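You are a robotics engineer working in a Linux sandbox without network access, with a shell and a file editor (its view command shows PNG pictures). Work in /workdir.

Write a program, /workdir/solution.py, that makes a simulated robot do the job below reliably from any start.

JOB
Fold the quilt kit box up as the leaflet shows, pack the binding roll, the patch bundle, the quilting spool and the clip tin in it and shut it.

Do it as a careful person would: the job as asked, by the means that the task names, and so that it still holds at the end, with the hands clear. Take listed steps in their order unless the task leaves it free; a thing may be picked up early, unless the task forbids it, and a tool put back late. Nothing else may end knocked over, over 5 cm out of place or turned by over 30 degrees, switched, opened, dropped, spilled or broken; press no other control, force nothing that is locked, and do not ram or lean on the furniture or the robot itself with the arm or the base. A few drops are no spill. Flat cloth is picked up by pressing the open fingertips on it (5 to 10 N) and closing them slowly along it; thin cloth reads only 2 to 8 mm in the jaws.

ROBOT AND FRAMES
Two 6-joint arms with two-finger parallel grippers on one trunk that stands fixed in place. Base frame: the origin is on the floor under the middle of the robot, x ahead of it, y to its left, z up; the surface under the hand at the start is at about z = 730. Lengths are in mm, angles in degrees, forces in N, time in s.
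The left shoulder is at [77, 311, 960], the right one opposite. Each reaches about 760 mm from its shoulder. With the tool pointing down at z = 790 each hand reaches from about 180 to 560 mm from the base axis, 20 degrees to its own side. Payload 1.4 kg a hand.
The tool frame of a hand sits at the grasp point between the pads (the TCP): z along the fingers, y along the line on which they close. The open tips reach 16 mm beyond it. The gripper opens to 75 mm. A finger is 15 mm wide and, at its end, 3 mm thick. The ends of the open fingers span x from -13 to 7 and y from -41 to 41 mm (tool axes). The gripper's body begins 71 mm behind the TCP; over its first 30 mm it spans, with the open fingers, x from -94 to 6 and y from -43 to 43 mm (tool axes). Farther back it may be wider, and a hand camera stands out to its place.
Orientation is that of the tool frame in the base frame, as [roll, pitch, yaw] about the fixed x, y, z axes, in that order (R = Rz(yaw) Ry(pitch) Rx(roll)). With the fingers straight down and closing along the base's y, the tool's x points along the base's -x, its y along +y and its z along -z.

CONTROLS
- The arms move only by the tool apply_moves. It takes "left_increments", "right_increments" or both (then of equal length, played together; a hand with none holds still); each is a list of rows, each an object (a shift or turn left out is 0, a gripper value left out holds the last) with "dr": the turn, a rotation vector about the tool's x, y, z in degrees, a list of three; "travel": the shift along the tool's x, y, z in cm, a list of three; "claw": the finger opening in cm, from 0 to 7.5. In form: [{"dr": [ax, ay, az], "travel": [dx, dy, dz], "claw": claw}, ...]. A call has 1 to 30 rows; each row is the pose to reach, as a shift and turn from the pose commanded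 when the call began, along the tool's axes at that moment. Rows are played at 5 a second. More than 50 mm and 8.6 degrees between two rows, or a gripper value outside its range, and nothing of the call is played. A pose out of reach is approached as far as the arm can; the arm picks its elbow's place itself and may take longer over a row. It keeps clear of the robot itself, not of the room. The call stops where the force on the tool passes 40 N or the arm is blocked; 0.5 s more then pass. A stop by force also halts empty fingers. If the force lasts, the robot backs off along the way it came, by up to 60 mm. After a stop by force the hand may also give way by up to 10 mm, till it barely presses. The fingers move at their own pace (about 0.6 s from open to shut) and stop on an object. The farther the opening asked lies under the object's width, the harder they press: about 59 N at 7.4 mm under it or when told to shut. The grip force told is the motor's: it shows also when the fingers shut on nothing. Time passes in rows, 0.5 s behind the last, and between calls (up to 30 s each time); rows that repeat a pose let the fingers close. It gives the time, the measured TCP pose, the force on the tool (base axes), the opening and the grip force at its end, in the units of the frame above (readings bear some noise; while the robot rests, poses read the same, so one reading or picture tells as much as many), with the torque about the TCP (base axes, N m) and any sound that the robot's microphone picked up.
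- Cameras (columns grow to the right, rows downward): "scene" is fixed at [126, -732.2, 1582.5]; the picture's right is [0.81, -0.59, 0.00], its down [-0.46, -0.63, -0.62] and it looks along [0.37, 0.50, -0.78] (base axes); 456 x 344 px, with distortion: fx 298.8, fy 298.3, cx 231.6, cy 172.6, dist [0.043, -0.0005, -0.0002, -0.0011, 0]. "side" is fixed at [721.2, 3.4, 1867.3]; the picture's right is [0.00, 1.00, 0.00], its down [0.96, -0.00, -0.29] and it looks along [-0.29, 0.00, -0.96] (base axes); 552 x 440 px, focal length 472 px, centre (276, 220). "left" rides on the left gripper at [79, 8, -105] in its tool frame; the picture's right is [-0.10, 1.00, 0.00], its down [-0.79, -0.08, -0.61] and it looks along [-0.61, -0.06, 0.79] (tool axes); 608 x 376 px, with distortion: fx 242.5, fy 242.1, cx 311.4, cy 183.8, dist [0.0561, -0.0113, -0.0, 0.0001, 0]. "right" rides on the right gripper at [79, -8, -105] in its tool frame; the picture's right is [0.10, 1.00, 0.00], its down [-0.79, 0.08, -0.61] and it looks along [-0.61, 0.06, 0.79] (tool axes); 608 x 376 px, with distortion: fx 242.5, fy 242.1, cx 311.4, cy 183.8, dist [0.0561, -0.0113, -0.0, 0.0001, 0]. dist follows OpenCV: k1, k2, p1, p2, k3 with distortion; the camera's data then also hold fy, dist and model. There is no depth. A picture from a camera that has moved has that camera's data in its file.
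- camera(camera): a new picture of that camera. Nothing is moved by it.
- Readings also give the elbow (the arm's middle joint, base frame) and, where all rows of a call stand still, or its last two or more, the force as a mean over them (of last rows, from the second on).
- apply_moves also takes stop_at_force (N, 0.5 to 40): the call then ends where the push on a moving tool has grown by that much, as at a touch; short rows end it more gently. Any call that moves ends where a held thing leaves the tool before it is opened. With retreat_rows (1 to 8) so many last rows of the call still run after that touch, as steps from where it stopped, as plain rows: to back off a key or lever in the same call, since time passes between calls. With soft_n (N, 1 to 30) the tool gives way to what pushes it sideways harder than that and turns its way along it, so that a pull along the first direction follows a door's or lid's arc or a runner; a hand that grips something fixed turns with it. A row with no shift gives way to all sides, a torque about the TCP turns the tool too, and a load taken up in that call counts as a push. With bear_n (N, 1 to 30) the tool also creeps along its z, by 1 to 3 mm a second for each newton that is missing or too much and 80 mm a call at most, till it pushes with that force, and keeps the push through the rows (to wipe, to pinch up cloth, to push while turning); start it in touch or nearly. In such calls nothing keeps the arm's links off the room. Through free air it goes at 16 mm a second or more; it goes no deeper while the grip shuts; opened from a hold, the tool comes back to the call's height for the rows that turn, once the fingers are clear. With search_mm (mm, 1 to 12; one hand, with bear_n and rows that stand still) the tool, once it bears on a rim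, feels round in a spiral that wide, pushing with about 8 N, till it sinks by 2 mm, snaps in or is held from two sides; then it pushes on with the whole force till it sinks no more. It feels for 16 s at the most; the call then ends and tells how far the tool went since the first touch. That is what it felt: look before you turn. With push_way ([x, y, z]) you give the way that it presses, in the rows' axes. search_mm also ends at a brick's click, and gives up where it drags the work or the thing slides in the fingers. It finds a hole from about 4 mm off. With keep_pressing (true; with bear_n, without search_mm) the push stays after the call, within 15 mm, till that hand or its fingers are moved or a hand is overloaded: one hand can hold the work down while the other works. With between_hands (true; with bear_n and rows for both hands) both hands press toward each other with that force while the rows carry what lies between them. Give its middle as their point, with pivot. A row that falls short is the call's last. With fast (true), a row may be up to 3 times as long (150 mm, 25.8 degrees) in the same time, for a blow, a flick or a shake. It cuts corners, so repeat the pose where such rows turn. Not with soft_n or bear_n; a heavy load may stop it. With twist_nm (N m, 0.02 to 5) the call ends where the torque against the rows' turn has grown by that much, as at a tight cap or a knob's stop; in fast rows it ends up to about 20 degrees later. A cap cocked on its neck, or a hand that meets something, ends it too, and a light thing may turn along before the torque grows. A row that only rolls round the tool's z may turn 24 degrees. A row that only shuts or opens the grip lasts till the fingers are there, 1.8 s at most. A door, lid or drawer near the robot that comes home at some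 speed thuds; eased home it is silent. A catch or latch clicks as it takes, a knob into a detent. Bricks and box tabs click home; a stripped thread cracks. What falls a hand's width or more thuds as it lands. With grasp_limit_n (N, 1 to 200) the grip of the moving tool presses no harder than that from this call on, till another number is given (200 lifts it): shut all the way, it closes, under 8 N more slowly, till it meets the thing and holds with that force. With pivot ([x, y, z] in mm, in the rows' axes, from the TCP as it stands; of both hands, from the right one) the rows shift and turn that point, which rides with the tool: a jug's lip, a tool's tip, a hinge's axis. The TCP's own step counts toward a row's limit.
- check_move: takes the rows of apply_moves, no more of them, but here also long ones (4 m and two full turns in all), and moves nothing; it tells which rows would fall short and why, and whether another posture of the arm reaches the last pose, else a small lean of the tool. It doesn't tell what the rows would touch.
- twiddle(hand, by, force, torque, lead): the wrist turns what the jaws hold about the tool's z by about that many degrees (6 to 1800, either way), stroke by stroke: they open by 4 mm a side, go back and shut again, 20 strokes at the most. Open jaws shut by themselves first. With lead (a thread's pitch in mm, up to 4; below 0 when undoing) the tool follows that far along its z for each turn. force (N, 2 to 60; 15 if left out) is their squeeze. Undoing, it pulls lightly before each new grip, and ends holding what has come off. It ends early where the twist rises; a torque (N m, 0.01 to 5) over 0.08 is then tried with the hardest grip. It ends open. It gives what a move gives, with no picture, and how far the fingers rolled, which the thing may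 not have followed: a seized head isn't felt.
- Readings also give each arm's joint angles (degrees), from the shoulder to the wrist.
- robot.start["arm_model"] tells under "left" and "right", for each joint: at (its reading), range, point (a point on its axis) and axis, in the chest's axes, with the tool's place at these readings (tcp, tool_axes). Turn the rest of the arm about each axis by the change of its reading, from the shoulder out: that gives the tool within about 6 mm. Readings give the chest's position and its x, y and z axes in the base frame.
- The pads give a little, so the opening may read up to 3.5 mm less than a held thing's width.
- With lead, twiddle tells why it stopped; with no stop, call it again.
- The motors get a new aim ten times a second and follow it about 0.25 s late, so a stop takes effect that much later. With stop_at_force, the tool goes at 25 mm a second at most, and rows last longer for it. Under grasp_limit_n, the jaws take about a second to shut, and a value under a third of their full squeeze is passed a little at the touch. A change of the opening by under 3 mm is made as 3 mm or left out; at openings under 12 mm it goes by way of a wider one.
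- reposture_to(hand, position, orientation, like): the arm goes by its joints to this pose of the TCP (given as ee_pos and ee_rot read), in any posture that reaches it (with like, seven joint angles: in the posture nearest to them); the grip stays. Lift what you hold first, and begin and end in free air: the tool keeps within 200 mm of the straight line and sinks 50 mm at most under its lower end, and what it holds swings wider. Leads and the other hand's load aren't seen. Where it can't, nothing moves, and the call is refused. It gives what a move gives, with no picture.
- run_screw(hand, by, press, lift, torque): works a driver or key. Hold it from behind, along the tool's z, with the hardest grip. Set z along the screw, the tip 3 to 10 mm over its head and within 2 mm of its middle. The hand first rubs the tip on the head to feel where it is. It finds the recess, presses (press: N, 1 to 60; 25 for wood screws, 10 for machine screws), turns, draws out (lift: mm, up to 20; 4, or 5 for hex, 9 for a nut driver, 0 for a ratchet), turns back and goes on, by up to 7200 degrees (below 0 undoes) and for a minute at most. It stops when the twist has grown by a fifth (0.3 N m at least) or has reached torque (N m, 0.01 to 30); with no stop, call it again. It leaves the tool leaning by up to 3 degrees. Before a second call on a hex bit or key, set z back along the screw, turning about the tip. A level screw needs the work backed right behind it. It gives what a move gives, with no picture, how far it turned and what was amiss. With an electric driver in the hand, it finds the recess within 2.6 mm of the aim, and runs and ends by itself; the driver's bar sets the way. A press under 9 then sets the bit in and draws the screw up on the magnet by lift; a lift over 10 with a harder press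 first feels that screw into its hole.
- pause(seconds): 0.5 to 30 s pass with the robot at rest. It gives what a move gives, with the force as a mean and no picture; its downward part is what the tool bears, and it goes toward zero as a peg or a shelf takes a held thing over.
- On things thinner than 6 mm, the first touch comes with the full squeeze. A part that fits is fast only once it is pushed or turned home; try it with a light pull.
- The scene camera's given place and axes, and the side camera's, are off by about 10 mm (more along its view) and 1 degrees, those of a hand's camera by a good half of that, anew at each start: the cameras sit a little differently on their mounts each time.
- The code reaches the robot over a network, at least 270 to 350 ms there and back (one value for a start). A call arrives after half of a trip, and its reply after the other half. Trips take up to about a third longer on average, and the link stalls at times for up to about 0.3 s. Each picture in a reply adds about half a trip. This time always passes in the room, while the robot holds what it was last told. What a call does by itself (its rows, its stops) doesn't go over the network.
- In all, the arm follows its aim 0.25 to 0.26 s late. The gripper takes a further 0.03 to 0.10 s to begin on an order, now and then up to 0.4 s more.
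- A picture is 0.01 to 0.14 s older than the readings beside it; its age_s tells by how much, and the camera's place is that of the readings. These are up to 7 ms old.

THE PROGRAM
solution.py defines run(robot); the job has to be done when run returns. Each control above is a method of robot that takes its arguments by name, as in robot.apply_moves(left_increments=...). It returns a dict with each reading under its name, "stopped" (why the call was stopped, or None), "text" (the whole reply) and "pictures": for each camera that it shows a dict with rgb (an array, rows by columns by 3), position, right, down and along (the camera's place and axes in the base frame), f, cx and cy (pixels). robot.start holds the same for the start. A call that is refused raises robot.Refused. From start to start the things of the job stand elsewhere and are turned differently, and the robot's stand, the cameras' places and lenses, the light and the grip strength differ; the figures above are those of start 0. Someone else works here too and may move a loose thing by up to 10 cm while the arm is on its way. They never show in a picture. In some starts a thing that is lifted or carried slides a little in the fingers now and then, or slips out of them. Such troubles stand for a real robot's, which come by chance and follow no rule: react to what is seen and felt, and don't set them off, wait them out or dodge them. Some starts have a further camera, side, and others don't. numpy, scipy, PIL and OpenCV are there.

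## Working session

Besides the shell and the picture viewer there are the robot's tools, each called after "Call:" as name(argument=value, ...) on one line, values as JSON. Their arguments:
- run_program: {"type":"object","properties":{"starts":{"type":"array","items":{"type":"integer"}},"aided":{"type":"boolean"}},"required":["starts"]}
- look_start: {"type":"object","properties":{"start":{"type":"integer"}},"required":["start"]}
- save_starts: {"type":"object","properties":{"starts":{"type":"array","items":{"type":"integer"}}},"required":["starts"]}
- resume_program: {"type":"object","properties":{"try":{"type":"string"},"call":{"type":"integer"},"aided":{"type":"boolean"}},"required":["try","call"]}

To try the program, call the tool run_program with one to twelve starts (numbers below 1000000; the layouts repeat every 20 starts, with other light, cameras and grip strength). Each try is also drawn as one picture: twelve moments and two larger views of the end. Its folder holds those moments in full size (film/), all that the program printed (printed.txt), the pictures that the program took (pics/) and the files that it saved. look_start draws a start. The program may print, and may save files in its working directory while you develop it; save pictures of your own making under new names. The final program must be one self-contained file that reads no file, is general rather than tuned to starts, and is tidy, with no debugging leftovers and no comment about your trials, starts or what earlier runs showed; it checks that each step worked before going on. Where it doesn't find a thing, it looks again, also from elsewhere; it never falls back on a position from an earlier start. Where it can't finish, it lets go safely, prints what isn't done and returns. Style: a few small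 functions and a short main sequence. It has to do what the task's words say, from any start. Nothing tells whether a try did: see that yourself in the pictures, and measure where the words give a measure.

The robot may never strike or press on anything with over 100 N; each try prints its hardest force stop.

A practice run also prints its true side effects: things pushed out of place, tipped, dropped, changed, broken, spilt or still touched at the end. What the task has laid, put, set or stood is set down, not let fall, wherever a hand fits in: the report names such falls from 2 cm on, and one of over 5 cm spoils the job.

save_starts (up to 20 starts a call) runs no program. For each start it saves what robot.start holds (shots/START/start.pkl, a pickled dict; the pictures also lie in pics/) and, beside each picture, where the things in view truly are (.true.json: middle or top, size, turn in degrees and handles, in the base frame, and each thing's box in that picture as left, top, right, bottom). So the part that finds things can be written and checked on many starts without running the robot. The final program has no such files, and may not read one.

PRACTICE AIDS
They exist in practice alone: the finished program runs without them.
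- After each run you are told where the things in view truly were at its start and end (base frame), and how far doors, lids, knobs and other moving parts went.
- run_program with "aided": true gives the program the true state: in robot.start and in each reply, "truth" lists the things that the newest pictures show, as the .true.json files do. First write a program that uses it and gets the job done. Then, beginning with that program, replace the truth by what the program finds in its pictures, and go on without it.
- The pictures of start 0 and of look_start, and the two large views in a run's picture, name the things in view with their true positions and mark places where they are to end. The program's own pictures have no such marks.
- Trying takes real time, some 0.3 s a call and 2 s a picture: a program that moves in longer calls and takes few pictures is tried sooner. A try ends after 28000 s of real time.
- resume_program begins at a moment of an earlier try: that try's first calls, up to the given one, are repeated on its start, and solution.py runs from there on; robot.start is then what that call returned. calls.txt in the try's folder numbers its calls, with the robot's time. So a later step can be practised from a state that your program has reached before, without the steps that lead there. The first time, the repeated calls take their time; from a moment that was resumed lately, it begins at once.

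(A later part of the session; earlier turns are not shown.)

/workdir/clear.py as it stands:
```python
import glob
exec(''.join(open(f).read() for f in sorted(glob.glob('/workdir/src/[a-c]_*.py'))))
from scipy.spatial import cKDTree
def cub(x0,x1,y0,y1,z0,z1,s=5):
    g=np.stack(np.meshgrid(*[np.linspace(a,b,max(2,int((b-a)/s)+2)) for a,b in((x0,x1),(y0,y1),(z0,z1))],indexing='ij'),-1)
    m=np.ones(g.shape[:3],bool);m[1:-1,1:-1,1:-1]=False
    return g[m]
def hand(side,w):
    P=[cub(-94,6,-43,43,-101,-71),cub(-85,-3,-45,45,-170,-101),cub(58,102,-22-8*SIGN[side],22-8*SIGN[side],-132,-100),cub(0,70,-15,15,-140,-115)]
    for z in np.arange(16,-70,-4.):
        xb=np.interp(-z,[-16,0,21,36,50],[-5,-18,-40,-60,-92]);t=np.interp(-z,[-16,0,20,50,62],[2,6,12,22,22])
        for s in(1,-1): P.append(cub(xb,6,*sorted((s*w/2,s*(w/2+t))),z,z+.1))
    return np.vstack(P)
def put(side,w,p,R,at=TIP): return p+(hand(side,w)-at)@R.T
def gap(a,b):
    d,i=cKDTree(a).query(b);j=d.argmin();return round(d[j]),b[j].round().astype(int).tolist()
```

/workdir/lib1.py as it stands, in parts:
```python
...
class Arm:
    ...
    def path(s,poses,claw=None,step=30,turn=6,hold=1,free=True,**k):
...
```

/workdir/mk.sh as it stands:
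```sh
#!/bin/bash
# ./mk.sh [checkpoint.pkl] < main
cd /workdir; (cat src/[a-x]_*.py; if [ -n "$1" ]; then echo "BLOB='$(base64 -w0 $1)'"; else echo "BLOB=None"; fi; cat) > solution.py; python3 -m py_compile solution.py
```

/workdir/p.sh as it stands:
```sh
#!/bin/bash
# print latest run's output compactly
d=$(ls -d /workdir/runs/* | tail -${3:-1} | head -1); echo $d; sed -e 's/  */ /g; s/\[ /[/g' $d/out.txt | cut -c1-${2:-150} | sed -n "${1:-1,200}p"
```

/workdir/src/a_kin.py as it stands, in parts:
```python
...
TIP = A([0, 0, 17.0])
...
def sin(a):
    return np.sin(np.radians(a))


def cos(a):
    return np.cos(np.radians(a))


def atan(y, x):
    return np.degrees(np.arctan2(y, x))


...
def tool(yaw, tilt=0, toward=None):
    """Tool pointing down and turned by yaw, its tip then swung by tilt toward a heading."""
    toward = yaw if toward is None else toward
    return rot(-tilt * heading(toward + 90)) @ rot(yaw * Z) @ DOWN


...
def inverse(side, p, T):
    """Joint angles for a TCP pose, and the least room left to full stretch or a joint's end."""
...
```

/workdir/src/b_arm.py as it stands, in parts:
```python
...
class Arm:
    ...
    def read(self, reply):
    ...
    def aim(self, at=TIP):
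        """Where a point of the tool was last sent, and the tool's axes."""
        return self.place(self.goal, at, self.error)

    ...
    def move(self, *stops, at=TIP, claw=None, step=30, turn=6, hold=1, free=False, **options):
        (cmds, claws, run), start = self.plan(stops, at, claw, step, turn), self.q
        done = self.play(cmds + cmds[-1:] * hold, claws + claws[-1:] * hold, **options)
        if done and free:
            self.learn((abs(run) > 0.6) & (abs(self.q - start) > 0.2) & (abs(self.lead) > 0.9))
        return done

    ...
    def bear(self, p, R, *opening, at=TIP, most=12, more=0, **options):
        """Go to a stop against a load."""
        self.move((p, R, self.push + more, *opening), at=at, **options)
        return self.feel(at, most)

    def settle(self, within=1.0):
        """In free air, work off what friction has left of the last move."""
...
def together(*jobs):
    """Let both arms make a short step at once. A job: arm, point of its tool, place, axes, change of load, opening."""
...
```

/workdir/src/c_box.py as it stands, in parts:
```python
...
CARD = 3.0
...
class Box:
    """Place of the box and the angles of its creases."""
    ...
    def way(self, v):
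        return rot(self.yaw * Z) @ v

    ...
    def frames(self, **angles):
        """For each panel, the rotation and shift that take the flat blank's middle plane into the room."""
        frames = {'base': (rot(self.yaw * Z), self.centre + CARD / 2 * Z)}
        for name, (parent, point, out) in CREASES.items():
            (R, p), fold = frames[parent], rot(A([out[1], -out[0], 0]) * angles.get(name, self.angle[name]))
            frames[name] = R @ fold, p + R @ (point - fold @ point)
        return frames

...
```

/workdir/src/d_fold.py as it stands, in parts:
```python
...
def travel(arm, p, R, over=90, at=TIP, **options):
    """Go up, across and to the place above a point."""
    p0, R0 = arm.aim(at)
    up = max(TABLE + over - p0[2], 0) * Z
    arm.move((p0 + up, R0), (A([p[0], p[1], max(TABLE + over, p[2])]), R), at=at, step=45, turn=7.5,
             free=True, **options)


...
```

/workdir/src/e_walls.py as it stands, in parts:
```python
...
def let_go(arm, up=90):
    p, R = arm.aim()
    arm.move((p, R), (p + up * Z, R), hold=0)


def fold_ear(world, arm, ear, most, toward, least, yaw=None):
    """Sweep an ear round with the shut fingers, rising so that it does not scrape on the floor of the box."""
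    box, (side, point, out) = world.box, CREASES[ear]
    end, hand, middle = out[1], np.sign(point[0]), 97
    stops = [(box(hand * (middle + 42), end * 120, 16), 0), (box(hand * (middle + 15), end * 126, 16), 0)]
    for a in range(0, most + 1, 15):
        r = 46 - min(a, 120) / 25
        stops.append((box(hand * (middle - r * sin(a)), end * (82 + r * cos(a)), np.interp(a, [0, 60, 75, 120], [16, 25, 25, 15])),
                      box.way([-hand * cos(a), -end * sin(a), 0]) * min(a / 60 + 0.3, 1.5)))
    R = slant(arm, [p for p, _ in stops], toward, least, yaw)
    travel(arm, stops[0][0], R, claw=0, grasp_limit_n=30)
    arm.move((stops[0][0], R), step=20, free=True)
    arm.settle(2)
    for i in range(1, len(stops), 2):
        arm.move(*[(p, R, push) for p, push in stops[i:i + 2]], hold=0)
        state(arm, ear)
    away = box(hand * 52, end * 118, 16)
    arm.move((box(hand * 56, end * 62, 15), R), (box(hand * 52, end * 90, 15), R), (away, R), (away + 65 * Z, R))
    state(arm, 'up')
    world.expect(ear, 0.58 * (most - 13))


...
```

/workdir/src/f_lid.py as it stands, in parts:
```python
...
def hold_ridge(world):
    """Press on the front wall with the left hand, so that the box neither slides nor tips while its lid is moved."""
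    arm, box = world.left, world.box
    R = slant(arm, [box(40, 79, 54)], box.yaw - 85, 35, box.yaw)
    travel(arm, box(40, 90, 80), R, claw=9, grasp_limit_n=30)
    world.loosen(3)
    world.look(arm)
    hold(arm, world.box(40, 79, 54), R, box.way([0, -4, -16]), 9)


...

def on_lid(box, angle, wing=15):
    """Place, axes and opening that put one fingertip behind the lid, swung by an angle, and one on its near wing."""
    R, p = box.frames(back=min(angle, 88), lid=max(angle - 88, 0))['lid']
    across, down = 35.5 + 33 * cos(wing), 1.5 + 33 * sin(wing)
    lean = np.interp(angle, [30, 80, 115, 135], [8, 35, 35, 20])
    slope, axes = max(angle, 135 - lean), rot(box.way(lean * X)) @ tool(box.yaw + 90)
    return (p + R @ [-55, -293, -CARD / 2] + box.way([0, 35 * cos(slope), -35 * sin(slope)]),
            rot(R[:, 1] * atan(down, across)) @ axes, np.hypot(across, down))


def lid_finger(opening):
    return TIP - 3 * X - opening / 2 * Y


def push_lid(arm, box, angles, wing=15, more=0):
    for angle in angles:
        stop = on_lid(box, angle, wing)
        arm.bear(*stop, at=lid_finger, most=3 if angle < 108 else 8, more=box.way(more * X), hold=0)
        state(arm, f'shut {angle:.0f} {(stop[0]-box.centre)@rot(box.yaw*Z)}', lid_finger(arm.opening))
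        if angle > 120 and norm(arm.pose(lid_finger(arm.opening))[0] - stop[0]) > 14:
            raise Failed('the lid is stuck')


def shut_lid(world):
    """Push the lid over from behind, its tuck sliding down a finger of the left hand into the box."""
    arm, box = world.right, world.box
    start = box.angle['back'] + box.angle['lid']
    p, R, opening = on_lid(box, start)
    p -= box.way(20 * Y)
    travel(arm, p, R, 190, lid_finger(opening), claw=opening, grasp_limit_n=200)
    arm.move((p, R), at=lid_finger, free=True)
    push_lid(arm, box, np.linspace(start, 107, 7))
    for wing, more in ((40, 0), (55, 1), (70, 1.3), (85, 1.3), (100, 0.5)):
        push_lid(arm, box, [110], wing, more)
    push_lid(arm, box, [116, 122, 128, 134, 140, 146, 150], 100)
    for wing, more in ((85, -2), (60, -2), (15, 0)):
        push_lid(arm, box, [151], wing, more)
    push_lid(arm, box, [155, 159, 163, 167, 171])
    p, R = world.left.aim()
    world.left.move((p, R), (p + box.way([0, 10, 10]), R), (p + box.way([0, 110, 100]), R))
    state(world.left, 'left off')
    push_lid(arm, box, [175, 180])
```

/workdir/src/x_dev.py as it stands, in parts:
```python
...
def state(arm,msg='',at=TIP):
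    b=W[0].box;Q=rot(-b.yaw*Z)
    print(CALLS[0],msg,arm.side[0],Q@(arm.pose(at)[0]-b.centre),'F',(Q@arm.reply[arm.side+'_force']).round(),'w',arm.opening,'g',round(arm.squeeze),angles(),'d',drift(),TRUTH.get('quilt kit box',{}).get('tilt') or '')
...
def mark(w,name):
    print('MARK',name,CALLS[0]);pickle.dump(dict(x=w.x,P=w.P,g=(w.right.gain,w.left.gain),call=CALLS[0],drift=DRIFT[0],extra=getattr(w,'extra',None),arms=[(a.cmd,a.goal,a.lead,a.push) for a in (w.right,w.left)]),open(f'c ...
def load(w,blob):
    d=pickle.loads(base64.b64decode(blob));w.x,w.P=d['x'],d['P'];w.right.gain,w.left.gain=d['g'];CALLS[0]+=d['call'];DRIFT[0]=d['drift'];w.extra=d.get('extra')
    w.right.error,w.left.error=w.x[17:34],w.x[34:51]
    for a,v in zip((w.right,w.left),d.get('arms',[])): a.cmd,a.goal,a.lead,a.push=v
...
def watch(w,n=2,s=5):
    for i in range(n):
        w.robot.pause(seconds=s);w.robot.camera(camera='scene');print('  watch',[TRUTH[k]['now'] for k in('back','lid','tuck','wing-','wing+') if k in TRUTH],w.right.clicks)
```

```bash
cd /workdir && ./p.sh 1,100 150
```

```text
/workdir/runs/083_start16
344 look r 35 0 [385.9 -132.2 2.9] moved [5.9 2.9 3.3] d [1.1 -2.5 -0.2] back ear-=60(71) wing-=39(45) back ear+=59(66)
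346 look r 30 0 [384.3 -132.6 3.2] moved [-1.6 -0.3 0.2] d [2.7 -2.2 -0.4] back ear-=60(71) wing-=38(45) back ear+=59(66)
349 pinch r [88.5 -230.6 2.7] F [5. 0. 13.] w 44.5 g 10 top=89 inner=90 side-=89 back ear-=71 wing-=45 side+=89 back ear+=66 d [2.7 -2.2 -0.4] 
351 roll 28 r [90.7 -230.6 3.2] F [5. -1. 14.] w 28.5 g 0 wing+=5 d [1.7 -2.2 -1.1] 
354 look r 35 0 [383.5 -133.2 2.6] moved [-0.8 -0.6 -0.5] d [1.4 -1.6 -0.5] back ear-=60(71) wing-=38(45) back ear+=59(66) wing+=1(5)
360 pinch r [88.5 -231.7 2.6] F [9. -0. 14.] w 44.9 g 8 d [2.4 -1.6 -0.5] 
362 roll 28 r [90. -231.8 3.2] F [5. -0. 14.] w 30.4 g 0 wing+=3 d [2.4 -0.6 -1.6] 
365 look r 27 0 [386.7 -131. 0.6] moved [3.1 2.2 -2. ] d [0.3 -1.8 -0.3] back ear-=60(71) wing-=37(45) back ear+=59(66) wing+=-1(4)
369 pinch r [88.1 -231.5 2.5] F [4. -1. 14.] w 43.7 g 8 wing+=5 d [1.3 -1.8 -0.3] 
372 roll 28 r [87.8 -231.3 2.7] F [6. 0. 12.] w 38.6 g 8 wing+=33 d [0.3 -0.8 -0.8] 
375 look r 32 0 [385. -130.8 0. ] moved [-1.6 0.2 -0.6] d [0.9 -0.9 -0.2] back ear-=60(71) wing-=37(45) back ear+=59(66) wing+=7(11)
379 pinch r [87.8 -232.4 2.3] F [4. -1. 15.] w 44.9 g 13 wing+=11 d [1.9 -0.9 -0.2] 
382 roll 48 r [88.2 -233.2 3.8] F [2. 1. 20.] w 38.2 g 11 wing+=60 d [-0.1 -0.9 -0.8] 
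385 look r 22 0 [383.7 -130.2 -0.1] moved [-1.4 0.6 -0.1] d [1.3 -1.5 -0.7] back ear-=60(71) wing-=37(45) back ear+=59(66)
391 pinch r [91.2 -233.9 2.7] F [7. -1. 14.] w 35.5 g 11 wing+=28 d [1.3 -1.5 -0.7] 
394 roll 48 r [88.2 -235. 5.1] F [2. 0. 19.] w 32.4 g 10 wing+=82 d [1.3 -1.5 -0.7] 
397 look r 20 0 [383.9 -130.1 0.1] moved [0.3 0.1 0.2] d [2.1 -1.6 -0.8] back ear-=60(71) wing-=37(45) back ear+=59(66)
400 clamp 39 r [86.7 -227.8 23.9] F [9. -2. -1.] w 2.0 g 59 wing+=90 d [-3.9 -1.6 -0.3] 
MARK w2 402
404 look r 54 0 [376.9 -133.7 -1.5] moved [-7. -3.5 -1.6] d [-1. 2.9 0.2] back ear-=60(71) wing-=37(45) back ear+=59(66) wing+=60(47)
408 pinch r [-18.6 -287.6 2.3] F [4. -6. 12.] w 45.6 g 14 wing+=47 d [-1. 1.9 0.2] 
411 roll 28 r [-18.1 -290.6 3.3] F [2. -1. 17.] w 25.0 g 0 tuck=9 d [-1. 1.9 0.2] 
414 look r 52 0 [376. -133.8 -1.5] moved [-0.9 -0.1 -0. ] d [-0.1 2. 0.2] back ear-=60(70) wing-=37(45) back ear+=59(66) wing+=61(47)
420 pinch r [-17.1 -292.8 2.4] F [1. -3. 12.] w 39.8 g 9 d [-0.1 2. -0.3] 
423 roll 48 r [-16.9 -292.7 4.9] F [-2. -6. 18.] w 37.4 g 12 tuck=61 d [-0.1 2. -0.3] 
426 look r 36 0 [376.6 -130.7 -2. ] moved [0.6 3. -0.5] d [-0.7 1. 0.1] tuck=24(28) back ear-=60(70) wing-=37(45) back ear+=59(66) wing+=60(47)
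432 pinch r [-16.5 -292.9 2.3] F [3. -5. 13.] w 35.1 g 10 tuck=29 d [-0.7 1. 0.1] 
435 roll 48 r [-17.3 -291.5 5.5] F [-3. -4. 19.] w 31.6 g 9 tuck=84 d [-0.7 1. 0.1] 
438 look r 51 0 [375.7 -130. -2.1] moved [-0.9 0.8 -0. ] d [0.2 1.2 0.2] tuck=35(40) back ear-=60(70) wing-=37(45) back ear+=59(66) wing+=60(47)
444 pinch r [-17. -290.4 2.4] F [3. -3. 14.] w 27.3 g 4 tuck=51 d [0.2 0.2 0.2] 
445 roll 32 r [-16.7 -289.9 2.9] F [3. -4. 12.] w 19.1 g 0 tuck=81 d [0.2 0.2 0.2] 
448 look r 52 0 [376. -128.5 -2.1] moved [0.3 1.5 -0.1] d [-0. 0.8 0.2] tuck=35(42) back ear-=60(70) wing-=38(45) back ear+=59(66) wing+=60(47)
451 pinch r [-18.7 -289.4 2.2] F [4. -3. 15.] w 28.5 g 7 tuck=51 d [-0. -0.2 0.2] 
452 roll 32 r [-18.4 -289.1 2.8] F [3. -4. 12.] w 18.7 g 0 tuck=83 d [-0. -0.2 0.2] 
455 look r 47 0 [376.7 -126.8 -2.2] moved [0.7 1.8 -0.1] d [-0.7 -0. 0.3] tuck=36(43) back ear-=60(70) wing-=38(45) back ear+=59(66) wing+=60(47)
459 clamp 36 r [-20.8 -286. 23.6] F [6. -4. -2.] w 2.0 g 59 tuck=88 d [0.3 7. -0.2] 
460 dragged r [-21.2 -287. 1.2] F [1. 1. 3.] w 2.0 g 59 d [0.3 8. -0.2] 
461 bend 54 r [-20.5 -287.1 0.9] F [-4. -1. 8.] w 2.0 g 58 tuck=143 d [-2.7 9. 0.3] 
462 done r [-12. -285.7 68.9] F [1. 2. -2.] w 25.7 g 0 tuck=74 d [-1.7 13. -0.2] 
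MARK flaps 462
464 look r 122 0 [375.6 -113.1 -2. ] moved [-1.1 13.7 0.2] d [-0.6 -0.7 -0.4] tuck=65(74) back ear-=60(70) wing-=39(45) back ear+=59(66) wing+=59(47)
470 wall l [-60.9 81.1 23.1] F [-5. 4. 1.] w 9.0 g 38 front=90 d [-0.6 -0.7 0.1] 
474 ear r [-113.1 -92.6 24. ] F [-5. -3. 3.] w 55.0 g 0 back ear-=96 d [0.4 0.3 0.1] 
475 ear r [-110.5 -72. 23.4] F [-3. -4. 2.] w 48.8 g 0 back ear-=127 d [0.4 0.3 0.1] 
476 ear r [-101.3 -62.4 23.2] F [-3. -5. 2.] w 32.0 g 0 back ear-=145 d [0.4 0.3 0.1] 
! 477 right ['right hand out of reach, approached as far as the arm can: row 2 (row 2: the arm would meet the other arm; short by 3.0 mm and 0.0 degre
477 ear r [-94.4 -60. 23.6] F [-0. -2. 1.] w 17.9 g 0 back ear-=157 d [0.4 0.3 0.1] 
478 ear r [-91.3 -55.4 23.7] F [5. -1. -2.] w 8.6 g 0 back ear-=171 d [1.4 1.3 0.7] 
479 ear r [-106.1 -110.6 79.8] F [-1. 1. -3.] w 48.4 g 0 back ear-=92 d [1.4 1.3 0.7] 
485 ear r [105.8 -93.2 24.5] F [-7. -2. 2.] w 55.4 g 0 back ear+=89 d [1.4 1.3 0.7] 
486 ear r [108.3 -72.4 24.9] F [-7. -2. 3.] w 49.5 g 0 back ear+=118 d [1.4 1.3 0.7] 
487 ear r [100.4 -64.1 25.1] F [-7. -3. 2.] w 32.4 g 0 back ear+=135 d [1.4 1.3 0.7] 
488 ear r [98.1 -63.2 25.5] F [-8. -5. 1.] w 17.9 g 1 back ear+=153 d [0.4 1.3 0.7] 
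489 ear r [96.5 -62.8 26.1] F [-9. -2. 1.] w 7.8 g 0 side+=91 back ear+=171 d [0.4 1.3 0.2] 
490 ear r [107.3 -109.5 78.7] F [-2. 1. -3.] w 48.0 g 0 back ear+=90 d [0.4 2.3 0.7] 
MARK ears 490
496 clamp 45 r [91.8 -225.4 18.5] F [7. 1. 0.] w 2.7 g 10 wing+=90 d [0.4 1.3 0.1] 
497 wing r [88.1 -227.2 27. ] F [-8. 2. 0.] w 2.7 g 10 back=2 lid=-4 d [-0.6 0.3 -0.4] 1
498 lid 8 r [87.7 -221.9 39.9] F [1. 0. -5.] w 3.1 g 11 back=6 lid=-2 d [-0.6 0.3 -0.4] 1
499 lid 19 r [89. -209.4 69.4] F [-1. 0. -6.] w 3.1 g 12 back=15 lid=3 d [-0.6 0.3 -0.4] 1
500 lid 30 r [89.3 -193.9 92.7] F [1. -0. -7.] w 3.1 g 11 back=25 lid=4 d [-0.6 0.3 0.1] 2
501 lid 41 r [89.7 -175.3 112. ] F [1. -0. -6.] w 2.7 g 12 back=35 d [0.4 0.3 0.1] 2
502 lid 52 r [89.9 -149.1 133.1] F [-8. -3. -3.] w 2.7 g 11 back=50 d [1.4 -0.7 0.1] 2
503 lid 63 r [91.5 -126.7 140.9] F [-7. -4. -4.] w 2.7 g 11 back=59 d [1.4 -0.7 0.7] 2
504 lid 74 r [92.9 -98.7 146.2] F [-7. -8. -4.] w 2.7 g 10 back=70 lid=3 d [2.4 0.3 1.2] 2
505 lid 85 r [93.4 -70.3 145.8] F [-7. -8. -3.] w 3.1 g 11 back=82 d [3.4 1.3 1.3] 2
REACH right [463. -157.8 868.6] [33.5 61. 45.8 89.1 113. -52.5] -2.2917636847229375
506 lid 96 r [96.7 -42.3 139.1] F [-8. -11. -2.] w 2.7 g 11 back=90 lid=5 wing+=87 d [4.4 5.3 3. ] 1
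507 lid 75 r [89.1 -93. 141.7] F [8. 5. -1.] w 2.7 g 11 back=71 lid=8 d [-1.6 1.3 0.1] 1
508 lid 55 r [88.4 -140.6 129.4] F [8. 3. -1.] w 2.7 g 11 back=53 wing+=88 d [-1.6 0.3 -0.4] 
509 lid 40 r [89.4 -172.2 111.4] F [9. 2. -0.] w 2.7 g 10 back=39 lid=6 d [-1.6 0.3 0.1] 
511 off r [87.3 -133.3 148.6] F [-1. -1. -4.] w 70.2 g 0 back=33 lid=-0 wing+=52 d [-1.6 1.3 0.1] 
516 look r 98 2 [375.8 -112.9 -1.8] moved [0.2 0.2 0.2] d [-1.8 0.2 -0.1] tuck=65(74) wing-=41(45) wing+=59(52)
516 r [-57.5 -198. 262.3] F [6. 1. 2.] w 74.9 g 0 d [-1.8 0.2 -0.1] 
MARK lidup 516
```

```bash
cd /workdir && python3 - <<'E'
s=open('src/f_lid.py').read()
s=s[:s.index("def on_lid(")]
s=s.replace("box(40, 79, 54)","box(-10, 80, 54)").replace("box(40, 90, 80)","box(-10, 90, 80)").replace("claw=9, grasp","claw=0, grasp").replace("box.way([0, -4, -16]), 9)","box.way([0, -3, -16]))").replace("box.yaw - 85, 35, box.yaw)","box.yaw - 70, 35, box.yaw - 70)")
s+='''def lid_finger(opening):
    return TIP + 5.5 * X - opening / 2 * Y


def on_lid(box, angle, wing=10):
    """Place, axes and opening that put one fingertip behind the lid, swung by an angle, and one on its far wing."""
    R, p = box.frames(back=min(angle, 90), lid=max(angle - 90, 0))['lid']
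    r, slope = np.interp(wing, [10, 40], [49, 35]), max(angle, 90)
    across, ahead = 24.5 + r * cos(wing), (1.5 + r * sin(wing)) / max(sin(slope), 0.6)
    below = np.interp(angle, [100, 124], [40, 62]) * box.way([0, cos(slope), -sin(slope)])
    axes = tool(box.yaw + atan(ahead, across) - 90, 5, box.yaw + 180)
    return p + R @ [66, -292, -CARD / 2] + below, axes, np.hypot(across, ahead)


def on_flap(box, angle, flap, bend, spot):
    """A spot on the outside of one of the lid's flaps."""
    R, p = box.frames(back=90, lid=angle - 90, **{flap: bend})[flap]
    return p + R @ [*spot, -CARD / 2]


def guide(world, flap, spot, R, at, path):
    """Lower the lid with the right hand while the left one bends a flap in. A row: lid, flap, change of load."""
    box, left, right, wings = world.box, world.left, world.right, flap != 'tuck'
    p = on_flap(box, path[0][0], flap, path[0][1], spot)
    left.move((p - 45 * R[:, 2], R), (p, R), at=at, claw=0, free=True)
    left.settle(1.5)
    for angle, bend, more in path:
        p, Q, opening = on_lid(box, angle, bend if wings else 10)
        push = more * box.way(X if wings else -Y)
        short = together((left, at, on_flap(box, angle, flap, bend, spot), R, push, 0),
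                         (right, lid_finger, p, Q, -push, opening))
        print('  ', angle, bend, short[0], left.push, short[1], right.push, end=' ')
        state(left, '', at)


def shut_lid(world):
    """Push the lid over from behind, and guide its wings and then its tuck into the box."""
    left, right, box = world.left, world.right, world.box
    start = box.angle['back'] + box.angle['lid']
    p, R, opening = on_lid(box, start)
    p -= box.way(20 * Y)
    travel(right, p, R, 190, lid_finger(opening), claw=opening, grasp_limit_n=200)
    right.move((p, R), at=lid_finger, free=True)
    for angle in np.linspace(start, 123, 9):
        short = right.bear(*on_lid(box, angle), at=lid_finger, most=4, hold=0)
        state(right, f'shut {angle:.0f} {short}', lid_finger(right.opening))
    mark(world, 'over')
    p, R = left.aim()
    left.move((p, R), (p + box.way([0, 25, 30]), R), (box(-125, 105, 135), R), hold=0)
    guide(world, 'wing-', (-122, -255), tool(box.yaw - 90, 38, box.yaw - 50), TIP + 2 * Y,
          [(123, 25, 0), (123, 45, 0), (123, 60, 1.4), (123, 75, 1.4), (123, 87, 1.2), (123, 95, 0.6), (126, 95, 0),
           (131, 95, 0), (136, 95, 0), (141, 95, 0), (143, 85, -2.5), (145, 70, -2), (147, 45, 0)])
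    mark(world, 'wings')
    p, R = left.aim()
    left.move((p - 45 * R[:, 2], R), (box(-110, 130, 120), R), hold=0)
    for angle in (150, 153, 156):
        short = right.bear(*on_lid(box, angle), at=lid_finger, most=8)
        state(right, f'shut {angle:.0f} {short}', lid_finger(right.opening))
    guide(world, 'tuck', (-20, -318), tool(box.yaw + 30, 35, box.yaw - 80), TIP - 2 * Y + 4 * X,
          [(156, 45, 0), (156, 75, 0), (156, 90, 1.5), (156, 104, 1.5), (160, 104, 0), (164, 104, 0), (167, 102, 0),
           (169, 95, -1), (169, 70, -2)])
    mark(world, 'tuck')
    let_go(left, 70)
    for angle in (173, 177, 181, 181):
        short = right.bear(*on_lid(box, angle), at=lid_finger, most=10)
        state(right, f'shut {angle:.0f} {short}', lid_finger(right.opening))
'''
open('src/f_lid.py','w').write(s)
E
cat > t.py <<'E'
exec(open('clear.py').read())
exec(open('src/f_lid.py').read())
np.set_printoptions(precision=0,suppress=True)
box=Box([375,-135],0)
for ang,wing,L in [(32,10,0),(60,10,0),(90,10,0),(123,10,0),(123,25,1),(123,95,1),(141,95,1),(147,45,1),(156,10,2),(169,10,2)]:
    p,Q,o=on_lid(box,ang,wing);a=put('right',o,p,Q,lid_finger(o))
    if L==0: q,R,at=box(-10,80,54),tool(-70,35,-70),TIP
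    if L==1: q,R,at=on_flap(box,ang,'wing-',wing,(-122,-255)),tool(-90,38,-50),TIP+2*Y
    if L==2: q,R,at=on_flap(box,ang,'tuck',104,(-20,-318)),tool(30,35,-80),TIP-2*Y+4*X
    b=put('left',0,q,R,at)
    print(ang,wing,round(o),gap(a,b),inverse('right',p-Q@lid_finger(o),Q),inverse('left',q-R@at,R))
E
python3 t.py
```

```text
32 10 73 (223, [369, -92, 893]) (array([-18.,  51.,  69.,  64.,  92.,  65.]), np.float64(23.57816218923479)) (array([ 46.,  34., 108.,   5.,  76., -20.]), np.float64(66.50711177058945))
60 10 73 (181, [394, -83, 893]) (array([-9., 43., 67., 75., 91., 73.]), np.float64(13.396114367205968)) (array([ 46.,  34., 108.,   5.,  76., -20.]), np.float64(66.50711177058945))
90 10 73 (117, [409, -49, 935]) (array([ 5., 42., 63., 80., 90., 87.]), np.float64(7.9749760816776245)) (array([ 46.,  34., 108.,   5.,  76., -20.]), np.float64(66.50711177058945))
123 10 74 (61, [409, -49, 935]) (array([11., 45., 66., 74., 89., 92.]), np.float64(13.981507573686216)) (array([ 46.,  34., 108.,   5.,  76., -20.]), np.float64(66.50711177058945))
123 25 67 (165, [259, -92, 959]) (array([12., 46., 63., 75., 89., 82.]), np.float64(12.929565111938388)) (array([ 74.,  26., 100.,  18., 104., -21.]), np.float64(69.90330210212002))
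123 95 48 (79, [284, -129, 977]) (array([16., 51., 55., 78., 89., 43.]), np.float64(9.560894973056264)) (array([ 69.,  26., 104.,  14., 101., -25.]), np.float64(71.3464479098138))
141 95 62 (81, [284, -112, 946]) (array([20., 55., 52., 77., 88., 40.]), np.float64(10.520808694407663)) (array([ 67.,  26., 113.,   5., 101., -26.]), np.float64(62.46667028153564))
147 45 66 (132, [263, -71, 920]) (array([18., 54., 57., 74., 88., 66.]), np.float64(13.87590301046734)) (array([ 71.,  25., 115.,   4., 103., -23.]), np.float64(60.18831333996863))
156 10 75 (38, [420, -4, 927]) (array([16., 50., 66., 68., 89., 93.]), np.float64(19.653044994666587)) (array([ 37.,  34., 108.,  11.,  67.,  73.]), np.float64(44.93885877502204))
169 10 75 (43, [416, 1, 897]) (array([17., 52., 68., 65., 89., 94.]), np.float64(22.918423539551583)) (array([ 37.,  38., 110.,   5.,  67.,  73.]), np.float64(45.462107480040274))
```

```bash
cd /workdir && sed -i 's/box(-10, 80, 54)/box(-45, 80, 54)/g; s/box(-10, 90, 80)/box(-45, 90, 80)/; s/box.yaw - 70, 35, box.yaw - 70)/box.yaw - 80, 35, box.yaw + 10)/' src/f_lid.py && cat > /tmp/m.txt <<'EOF'
def main(w):
    R,L=w.right,w.left
    hold_ridge(w);mark(w,'ridge')
    shut_lid(w);mark(w,'down')
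    let_go(R,60);state(R,'up');watch(w,3)
EOF
./mk.sh runs/083_start16/ck_lidup.pkl < /tmp/m.txt
```

```text
(no output)
```

Call:
resume_program(try="083_start16", call=516, aided=true)

```text
start 16: the program ran to its end; ended at 1087 s after 63 calls; force stops 0; side effects: none; picture: runs/084_start16/film.png
truly, at the start (base frame, mm): quilt kit box middle [431.0, -170.0, 731.0], turned 176.0 degrees; binding roll middle [299.0, 189.0, 753.0], turned -90.0 degrees; quilt kit box inside top [431.0, -172.0, 733.0], turned 176.0 degrees; patch bundle middle [423.0, 125.0, 749.0], turned -86.0 degrees; quilting spool middle [326.0, 117.0, 755.0], turned -90.0 degrees; clip tin middle [401.0, 195.0, 747.0], turned -93.0 degrees; quilt kit box right front ear middle [321.0, -52.0, 731.0], turned to -0.0 degrees (shut 90.0, open 0.0); quilt kit box right side middle [313.0, -161.0, 731.0], turned to 0.0 degrees (shut 90.0, open 0.0); parts board middle [361.0, 157.0, 734.0], turned -90.0 degrees; quilt kit box front wall middle [439.0, -61.0, 731.0], turned to -0.0 degrees (shut 90.0, open 0.0); quilt kit box right back ear middle [305.0, -270.0, 731.0], turned to 0.0 degrees (shut 90.0, open 0.0); quilt kit box wall top middle [441.0, -33.0, 731.0], turned to -0.0 degrees (shut 90.0, open 0.0); quilt kit box inner wall middle [444.0, -5.0, 731.0], turned to -0.0 degrees (shut 90.0, open 0.0); quilt kit box back wall middle [423.0, -279.0, 731.0], turned to -0.0 degrees (shut 90.0, open 0.0); quilt kit box right lid wing middle [307.0, -378.0, 731.0], turned to 0.0 degrees (shut 90.0, open 0.0); quilt kit box left front ear middle [558.0, -69.0, 731.0], turned to -0.0 degrees (shut 90.0, open 0.0)
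truly, at the end (base frame, mm): quilt kit box middle [286.0, -18.0, 731.0], turned -170.0 degrees; binding roll middle [299.0, 190.0, 753.0], turned -90.0 degrees; quilt kit box inside top [287.0, -20.0, 733.0], turned -170.0 degrees; patch bundle middle [423.0, 126.0, 749.0], turned -86.0 degrees; quilting spool middle [326.0, 118.0, 755.0], turned -90.0 degrees; clip tin middle [401.0, 196.0, 747.0], turned -93.0 degrees; quilt kit box left lid wing middle [414.0, -163.0, 836.0], turned to 51.7 degrees (shut 90.0, open 0.0); quilt kit box left side middle [378.0, -2.0, 757.0], turned to 90.9 degrees (shut 90.0, open 0.0); quilt kit box left back ear middle [364.0, -87.0, 756.0], turned to 89.8 degrees (shut 90.0, open 0.0); quilt kit box wall top middle [273.0, 62.0, 782.0], turned to 89.3 degrees (shut 90.0, open 0.0); quilt kit box inner wall middle [273.0, 58.0, 757.0], turned to 89.8 degrees (shut 90.0, open 0.0); quilt kit box front wall middle [272.0, 65.0, 757.0], turned to 89.4 degrees (shut 90.0, open 0.0); quilt kit box back wall middle [304.0, -120.0, 747.0], turned to 38.7 degrees (shut 90.0, open 0.0); quilt kit box lid middle [316.0, -190.0, 823.0], turned to 11.1 degrees (shut 90.0, open 0.0); quilt kit box right back ear middle [235.0, -108.0, 756.0], turned to 91.8 degrees (shut 90.0, open 0.0); quilt kit box right front ear middle [210.0, 51.0, 756.0], turned to 89.6 degrees (shut 90.0, open 0.0)
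truly, parts that move: quilt kit box right front ear turns from 90 (shut) to 0 (open) degrees: -0 at the start, -0 to 90.1 on the way, 89.6 at the end; quilt kit box right side turns from 90 (shut) to 0 (open) degrees: 0 at the start, 0 to 90.1 on the way, 90.1 at the end; quilt kit box front wall turns from 90 (shut) to 0 (open) degrees: -0 at the start, -0 to 90.5 on the way, 89.4 at the end; quilt kit box right back ear turns from 90 (shut) to 0 (open) degrees: 0 at the start, 0 to 171.1 on the way, 91.8 at the end; quilt kit box wall top turns from 90 (shut) to 0 (open) degrees: -0 at the start, -0 to 90.7 on the way, 89.3 at the end; quilt kit box inner wall turns from 90 (shut) to 0 (open) degrees: -0 at the start, -0 to 91 on the way, 89.8 at the end; quilt kit box back wall turns from 90 (shut) to 0 (open) degrees: -0 at the start, -0.1 to 90.5 on the way, 38.7 at the end; quilt kit box right lid wing turns from 90 (shut) to 0 (open) degrees: 0 at the start, 0 to 44.9 on the way, 44.6 at the end
```

```bash
cd /workdir && ./p.sh 1,100 210
```

```text
/workdir/runs/084_start16
slant 35
518 look l 24 0 [373.4 -113.5 -1.8] moved [-2.3 -0.6 -0. ] d [0.5 0.7 -0.1] tuck=65(74) wing-=41(45) wing+=58(52)
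521 hold l [-45. 78.2 53.4] F [1. 3. 17.] w 0.0 g 39 front=90 top=89 inner=90 tuck=74 side-=90 front ear-=90 back ear-=92 wing-=45 side+=91 wing+=52 d [0.5 0.7 -0.1] 
MARK ridge 521
524 shut 32 [3.4 1.9 4.4] r [61.8 -262.4 67.4] F [10. -2. -2.] w 74.9 g 0 d [0.5 0.7 -0.1] 
525 shut 44 [-3. 1.7 -0.6] r [68.2 -237. 104.8] F [-0. -0. -3.] w 74.9 g 0 d [0.5 0.7 -0.1] 
526 shut 55 [-1.4 1.3 0.3] r [66.6 -205.7 130.8] F [-0. 0. -3.] w 74.9 g 0 lid=2 d [0.5 0.7 -0.1] 
527 shut 66 [0.9 -0.8 2.1] r [64.3 -168.1 149.3] F [-0. -1. -5.] w 74.9 g 0 lid=3 back ear+=90 d [0.5 0.7 -0.1] 
528 shut 78 [0.6 0.1 0.9] r [64.6 -130.1 163.4] F [0. -1. -4.] w 74.9 g 0 d [0.5 0.7 -0.1] 
529 shut 89 [0. 0.5 -3.3] r [65.2 -89.8 172.6] F [-10. -2. -3.] w 74.9 g 0 lid=6 d [0.5 0.7 -0.1] 
530 shut 100 [2.2 2.7 -3.8] r [63.1 -67.4 171.2] F [-9. -4. -2.] w 74.9 g 0 lid=8 d [0.5 0.7 -0.1] 
531 shut 112 [1.5 4. -1.8] r [63.9 -50.2 153.4] F [-0. -1. 2.] w 74.9 g 0 lid=18 d [0.5 0.7 -0.1] 
532 shut 123 [-1.1 2.7 -2.9] r [66.5 -35.6 136.4] F [0. -1. 3.] w 74.9 g 0 lid=30 d [0.5 0.7 -0.1] 
MARK over 532
 123 25 [-0.9 1.3 -0.6] [-0.2 0.2 0.1] [-4.2 -7. 1.8] [-0.2 1.2 -0.8] 538 l [-118.6 -9.1 146.5] F [2. -5. -2.] w 0.0 g 39 back=64 lid=16 d [-11.5 84.7 22.2] 
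 123 45 [0.6 -1.6 3.2] [-0.3 0.4 0.7] [-1.7 -3.9 0.5] [-0.3 0.7 -0.6] 539 l [-114. 1.8 137.5] F [1. -8. -1.] w 0.0 g 38 d [-12.5 85.7 22.2] 
 123 60 [-4.5 2. -2.7] [0.4 0.7 0.8] [7. -1.3 -0.4] [-0.9 0.5 -0.5] 540 l [-102.2 3.1 140.3] F [2. -9. -1.] w 0.0 g 39 d [-26.5 87.7 20.2] 
 123 75 [-8.8 0. -4.6] [0.6 0.7 0.7] [11.4 0. -0.9] [-1. 0.5 -0.4] 541 l [-90.1 8.3 140.3] F [0. -4. 2.] w 0.0 g 39 back=61 d [-41.5 89.7 17.9] 
 123 87 [-10.8 0.3 -8.8] [0.8 0.3 -0.2] [11.4 1. -1.2] [-0.9 0.6 -0.4] 542 l [-81.4 9.3 143.6] F [-3. 5. 0.] w 0.0 g 39 d [-50.5 90.7 17.3] 
 123 95 [-7.6 0.1 -7.8] [0.8 -0.3 -1.3] [11.2 1.7 -1.2] [-0.2 0.8 -0.4] 543 l [-79.9 9.4 142.6] F [-4. 5. 0.] w 0.0 g 39 d [-56.5 91.7 16.7] 
 126 95 [-1.7 -0.9 -2.3] [0.9 -0.7 -1.9] [1.7 0.1 -1.2] [-0. 0.8 -0.7] 544 l [-85.9 14.5 132.1] F [0. -2. 2.] w 0.0 g 39 back=60 d [-55.5 90.7 16.8] 
 131 95 [-1.5 1.6 -4.5] [1.1 -1. -2.7] [1.2 -0.4 0.3] [0.1 0.7 -0.6] 545 l [-86. 18.4 125.4] F [0. -5. 2.] w 0.0 g 39 back=61 d [-55.5 90.7 17.4] 
 136 95 [-0.3 1. -2.2] [1.3 -1.2 -3.2] [-0.6 -0.1 -0.2] [0.1 0.7 -0.6] 546 l [-87.2 24.7 113.8] F [-0. -1. 3.] w 0.0 g 38 d [-54.5 89.7 17.9] 
 141 95 [0.9 -1.7 2.8] [1.2 -1.1 -2.7] [-0.8 -0.8 -0.2] [-0. 0.6 -0.7] 547 l [-88.5 32.1 99. ] F [-1. -1. 2.] w 0.0 g 38 d [-56.5 90.7 17.4] 
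 143 85 [4.6 -2. 5.4] [-1.1 -0.7 -1.9] [-12. -4.2 0.1] [1.2 0.1 -0.7] 548 l [-98. 33.8 92.6] F [2. -3. 2.] w 0.0 g 39 d [-57.5 90.7 17.4] 
 145 70 [11.7 -1.8 9.7] [-2.1 -0.1 -0.4] [-14.9 -2.2 9.1] [1.6 -0.3 1.3] 549 l [-113.4 33.7 86.1] F [4. -5. -2.] w 0.0 g 39 back=57 d [-64.5 91.7 15.6] 
 147 45 [8.9 -0.6 7.5] [-1.4 0.6 1. ] [-11.4 -0. 0.9] [0.4 -0.3 1.5] 550 l [-122.3 29.5 91.1] F [3. -5. -3.] w 0.0 g 39 d [-72.5 93.7 14.4] 
MARK wings 550
552 shut 150 [-2.6 1.2 -0.3] r [69.4 -3.1 100.9] F [9. 3. -0.] w 72.9 g 0 d [-85.5 96.7 12.2] 
553 shut 153 [-1.9 1. -3.7] r [68.7 -0.4 100. ] F [-2. -1. 3.] w 72.9 g 0 d [-85.5 96.7 12.2] 
554 shut 156 [-3.7 1.9 -4.2] r [70.5 1. 96. ] F [-0. -1. 2.] w 72.9 g 0 lid=14 d [-86.5 96.7 12. ] 
 156 45 [-1.5 -0.9 1. ] [-0.2 -0.1 0.2] [-0.5 1.4 -0.7] [-0.5 0.8 -0.7] 559 l [-18.5 85.7 106.5] F [4. -2. -1.] w 0.0 g 39 back=40 lid=11 d [-86.5 96.7 12. ] 
 156 75 [2.6 -3.1 1.6] [0.1 -0.8 -0.1] [0.7 0.5 0.4] [-0.4 0.9 -0.6] 560 l [-22.7 80.3 94.3] F [-3. 4. 1.] w 0.0 g 39 d [-86.5 96.7 12. ] 
 156 90 [-1.5 5.4 -7. ] [0.1 -1.8 -0.8] [1.2 -0.1 1.8] [-0.2 2.3 -0.2] 561 l [-18.4 66.2 99. ] F [-6. 5. 1.] w 0.0 g 38 d [-87.5 96.7 12. ] 
 156 104 [-1.5 7.1 -6.6] [-0. -2.2 -1.1] [1.9 -8.4 0.5] [0. 2.6 0.3] 562 l [-18.2 58.5 96.3] F [-6. 5. 1.] w 0.0 g 39 d [-87.5 96.7 12. ] 
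 160 104 [0. 5.7 -5.4] [0.1 -1.4 -1.4] [-2.5 -10.9 -5.3] [-0.1 1.4 -0.4] 563 l [-19.8 62.1 84.5] F [0. -0. 3.] w 0.0 g 39 back=39 d [-87.5 96.7 12. ] 
 164 104 [3.6 4.9 -3.6] [0.5 -0.6 -1.7] [-2.1 -7.4 -4.3] [-0.2 0.5 -1. ] 564 l [-23.4 64.4 72. ] F [-1. -1. 4.] w 0.0 g 38 d [-87.5 96.7 12. ] 
 167 102 [0.6 3. -2. ] [0.6 -0. -1.7] [0.4 -2.8 0.7] [-0.2 0.1 -0.7] 565 l [-20.5 67.9 62.4] F [-0. -1. 3.] w 0.0 g 38 d [-87.5 96.7 12. ] 
 169 95 [0.3 -2.5 1.4] [0.7 0.5 -1.8] [0.8 2.5 1.7] [-0.2 -0.6 -0.4] 566 l [-20.4 76.8 54. ] F [0. 0. 4.] w 0.0 g 39 d [-87.5 96.7 12. ] 
 169 70 [1.6 -9. 11.9] [0.5 2. -0.1] [-1. 7.3 2.7] [-0.4 -1.7 -0.1] 567 l [-21.9 94. 47.7] F [5. -5. -4.] w 0.0 g 38 d [-87.5 96.7 12. ] 
MARK tuck 567
569 shut 173 [1.2 8.3 -0.5] r [65.8 2.4 65.2] F [-1. -1. 3.] w 72.9 g 0 d [-87.5 96.7 11.4] 
570 shut 177 [-0.9 7. -0.1] r [67.9 4.5 58.1] F [1. -1. 3.] w 72.9 g 0 d [-87.5 96.7 11.4] 
571 shut 181 [-0.4 4.1 0.5] r [67.2 7.6 50.9] F [1. -0. 2.] w 72.9 g 0 d [-87.5 96.7 11.4] 
572 shut 181 [0.8 1.7 1.1] r [66. 9.9 50.2] F [-1. -1. 2.] w 72.9 g 0 d [-87.5 96.7 11.4] 
MARK down 572
573 up r [110.3 15.2 109.7] F [-1. -1. -2.] w 72.9 g 0 d [-88.5 96.7 11.4] 
 watch [38.7, 11.1, 73.9, 44.6, 51.7] 0
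 watch [38.7, 11.1, 73.9, 44.6, 51.7] 0
 watch [38.7, 11.1, 73.9, 44.6, 51.7] 0
```

```bash
cd /workdir && python3 - <<'E'
s=open('src/f_lid.py').read()
s=s.replace("np.linspace(start, 123, 9)","[*np.linspace(start, 123, 8), 132, 140, 141]")
s=s.replace("""[(123, 25, 0), (123, 45, 0), (123, 60, 1.4), (123, 75, 1.4), (123, 87, 1.2), (123, 95, 0.6), (126, 95, 0),
""","""[(141, 25, 0), (140, 45, 0), (134, 60, 1.4), (129, 75, 1.4), (126, 87, 1.2), (126, 95, 0.6), (127, 95, 0),
""")
open('src/f_lid.py','w').write(s)
E
cat > /tmp/m.txt <<'EOF'
def main(w):
    R,L=w.right,w.left
    shut_lid(w);mark(w,'down')
    let_go(R,60);state(R,'up');watch(w,3)
EOF
./mk.sh runs/084_start16/ck_ridge.pkl < /tmp/m.txt
```

```text
(no output)
```

Call:
resume_program(try="084_start16", call=521, aided=true)

```text
start 16: the program ran to its end; ended at 1086 s after 58 calls; force stops 0; side effects: kit box lid is still touched; picture: runs/085_start16/film.png
truly, at the start (base frame, mm): quilt kit box middle [431.0, -170.0, 731.0], turned 176.0 degrees; binding roll middle [299.0, 189.0, 753.0], turned -90.0 degrees; quilt kit box inside top [431.0, -172.0, 733.0], turned 176.0 degrees; patch bundle middle [423.0, 125.0, 749.0], turned -86.0 degrees; quilting spool middle [326.0, 117.0, 755.0], turned -90.0 degrees; clip tin middle [401.0, 195.0, 747.0], turned -93.0 degrees; quilt kit box right front ear middle [321.0, -52.0, 731.0], turned to -0.0 degrees (shut 90.0, open 0.0); quilt kit box right side middle [313.0, -161.0, 731.0], turned to 0.0 degrees (shut 90.0, open 0.0); parts board middle [361.0, 157.0, 734.0], turned -90.0 degrees; quilt kit box front wall middle [439.0, -61.0, 731.0], turned to -0.0 degrees (shut 90.0, open 0.0); quilt kit box right back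 ear middle [305.0, -270.0, 731.0], turned to 0.0 degrees (shut 90.0, open 0.0); quilt kit box wall top middle [441.0, -33.0, 731.0], turned to -0.0 degrees (shut 90.0, open 0.0); quilt kit box inner wall middle [444.0, -5.0, 731.0], turned to -0.0 degrees (shut 90.0, open 0.0); quilt kit box back wall middle [423.0, -279.0, 731.0], turned to -0.0 degrees (shut 90.0, open 0.0); quilt kit box right lid wing middle [307.0, -378.0, 731.0], turned to 0.0 degrees (shut 90.0, open 0.0); quilt kit box left front ear middle [558.0, -69.0, 731.0], turned to -0.0 degrees (shut 90.0, open 0.0)
truly, at the end (base frame, mm): quilt kit box middle [407.0, 11.0, 732.0], turned -178.0 degrees; binding roll middle [297.0, 200.0, 753.0], turned -88.0 degrees; quilt kit box inside top [407.0, 9.0, 733.0], turned -178.0 degrees; patch bundle middle [422.0, 140.0, 749.0], turned -84.0 degrees; quilting spool middle [326.0, 129.0, 755.0], turned -88.0 degrees; clip tin middle [398.0, 209.0, 747.0], turned -91.0 degrees; quilt kit box left lid wing middle [512.0, -85.0, 851.0], turned to 51.3 degrees (shut 90.0, open 0.0); quilt kit box lid middle [411.0, -104.0, 848.0], turned to 42.9 degrees (shut 90.0, open 0.0); quilt kit box right lid wing middle [308.0, -94.0, 851.0], turned to 44.9 degrees (shut 90.0, open 0.0); quilt kit box lid flap middle [410.0, -81.0, 932.0], turned to 74.7 degrees (shut 90.0, open 0.0); quilt kit box left back ear middle [475.0, -68.0, 756.0], turned to 89.7 degrees (shut 90.0, open 0.0); quilt kit box back wall middle [411.0, -90.0, 750.0], turned to 48.8 degrees (shut 90.0, open 0.0); quilt kit box right side middle [314.0, 7.0, 757.0], turned to 90.1 degrees (shut 90.0, open 0.0); quilt kit box right back ear middle [344.0, -71.0, 756.0], turned to 91.6 degrees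 (shut 90.0, open 0.0); quilt kit box wall top middle [404.0, 92.0, 782.0], turned to 89.4 degrees (shut 90.0, open 0.0); quilt kit box left side middle [500.0, 14.0, 757.0], turned to 90.8 degrees (shut 90.0, open 0.0)
truly, parts that move: quilt kit box right front ear turns from 90 (shut) to 0 (open) degrees: -0 at the start, -0 to -0 on the way, -0 at the end; quilt kit box right side turns from 90 (shut) to 0 (open) degrees: 0 at the start, 0 to 90.1 on the way, 90.1 at the end; quilt kit box front wall turns from 90 (shut) to 0 (open) degrees: -0 at the start, -0 to 90.5 on the way, 89.4 at the end; quilt kit box right back ear turns from 90 (shut) to 0 (open) degrees: 0 at the start, 0 to 92.1 on the way, 91.6 at the end; quilt kit box wall top turns from 90 (shut) to 0 (open) degrees: -0 at the start, -0 to 89.4 on the way, 89.4 at the end; quilt kit box inner wall turns from 90 (shut) to 0 (open) degrees: -0 at the start, -0 to 89.8 on the way, 89.8 at the end; quilt kit box back wall turns from 90 (shut) to 0 (open) degrees: -0 at the start, -0 to 90.5 on the way, 48.8 at the end; quilt kit box right lid wing turns from 90 (shut) to 0 (open) degrees: 0 at the start, 0 to 45.4 on the way, 44.9 at the end
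```

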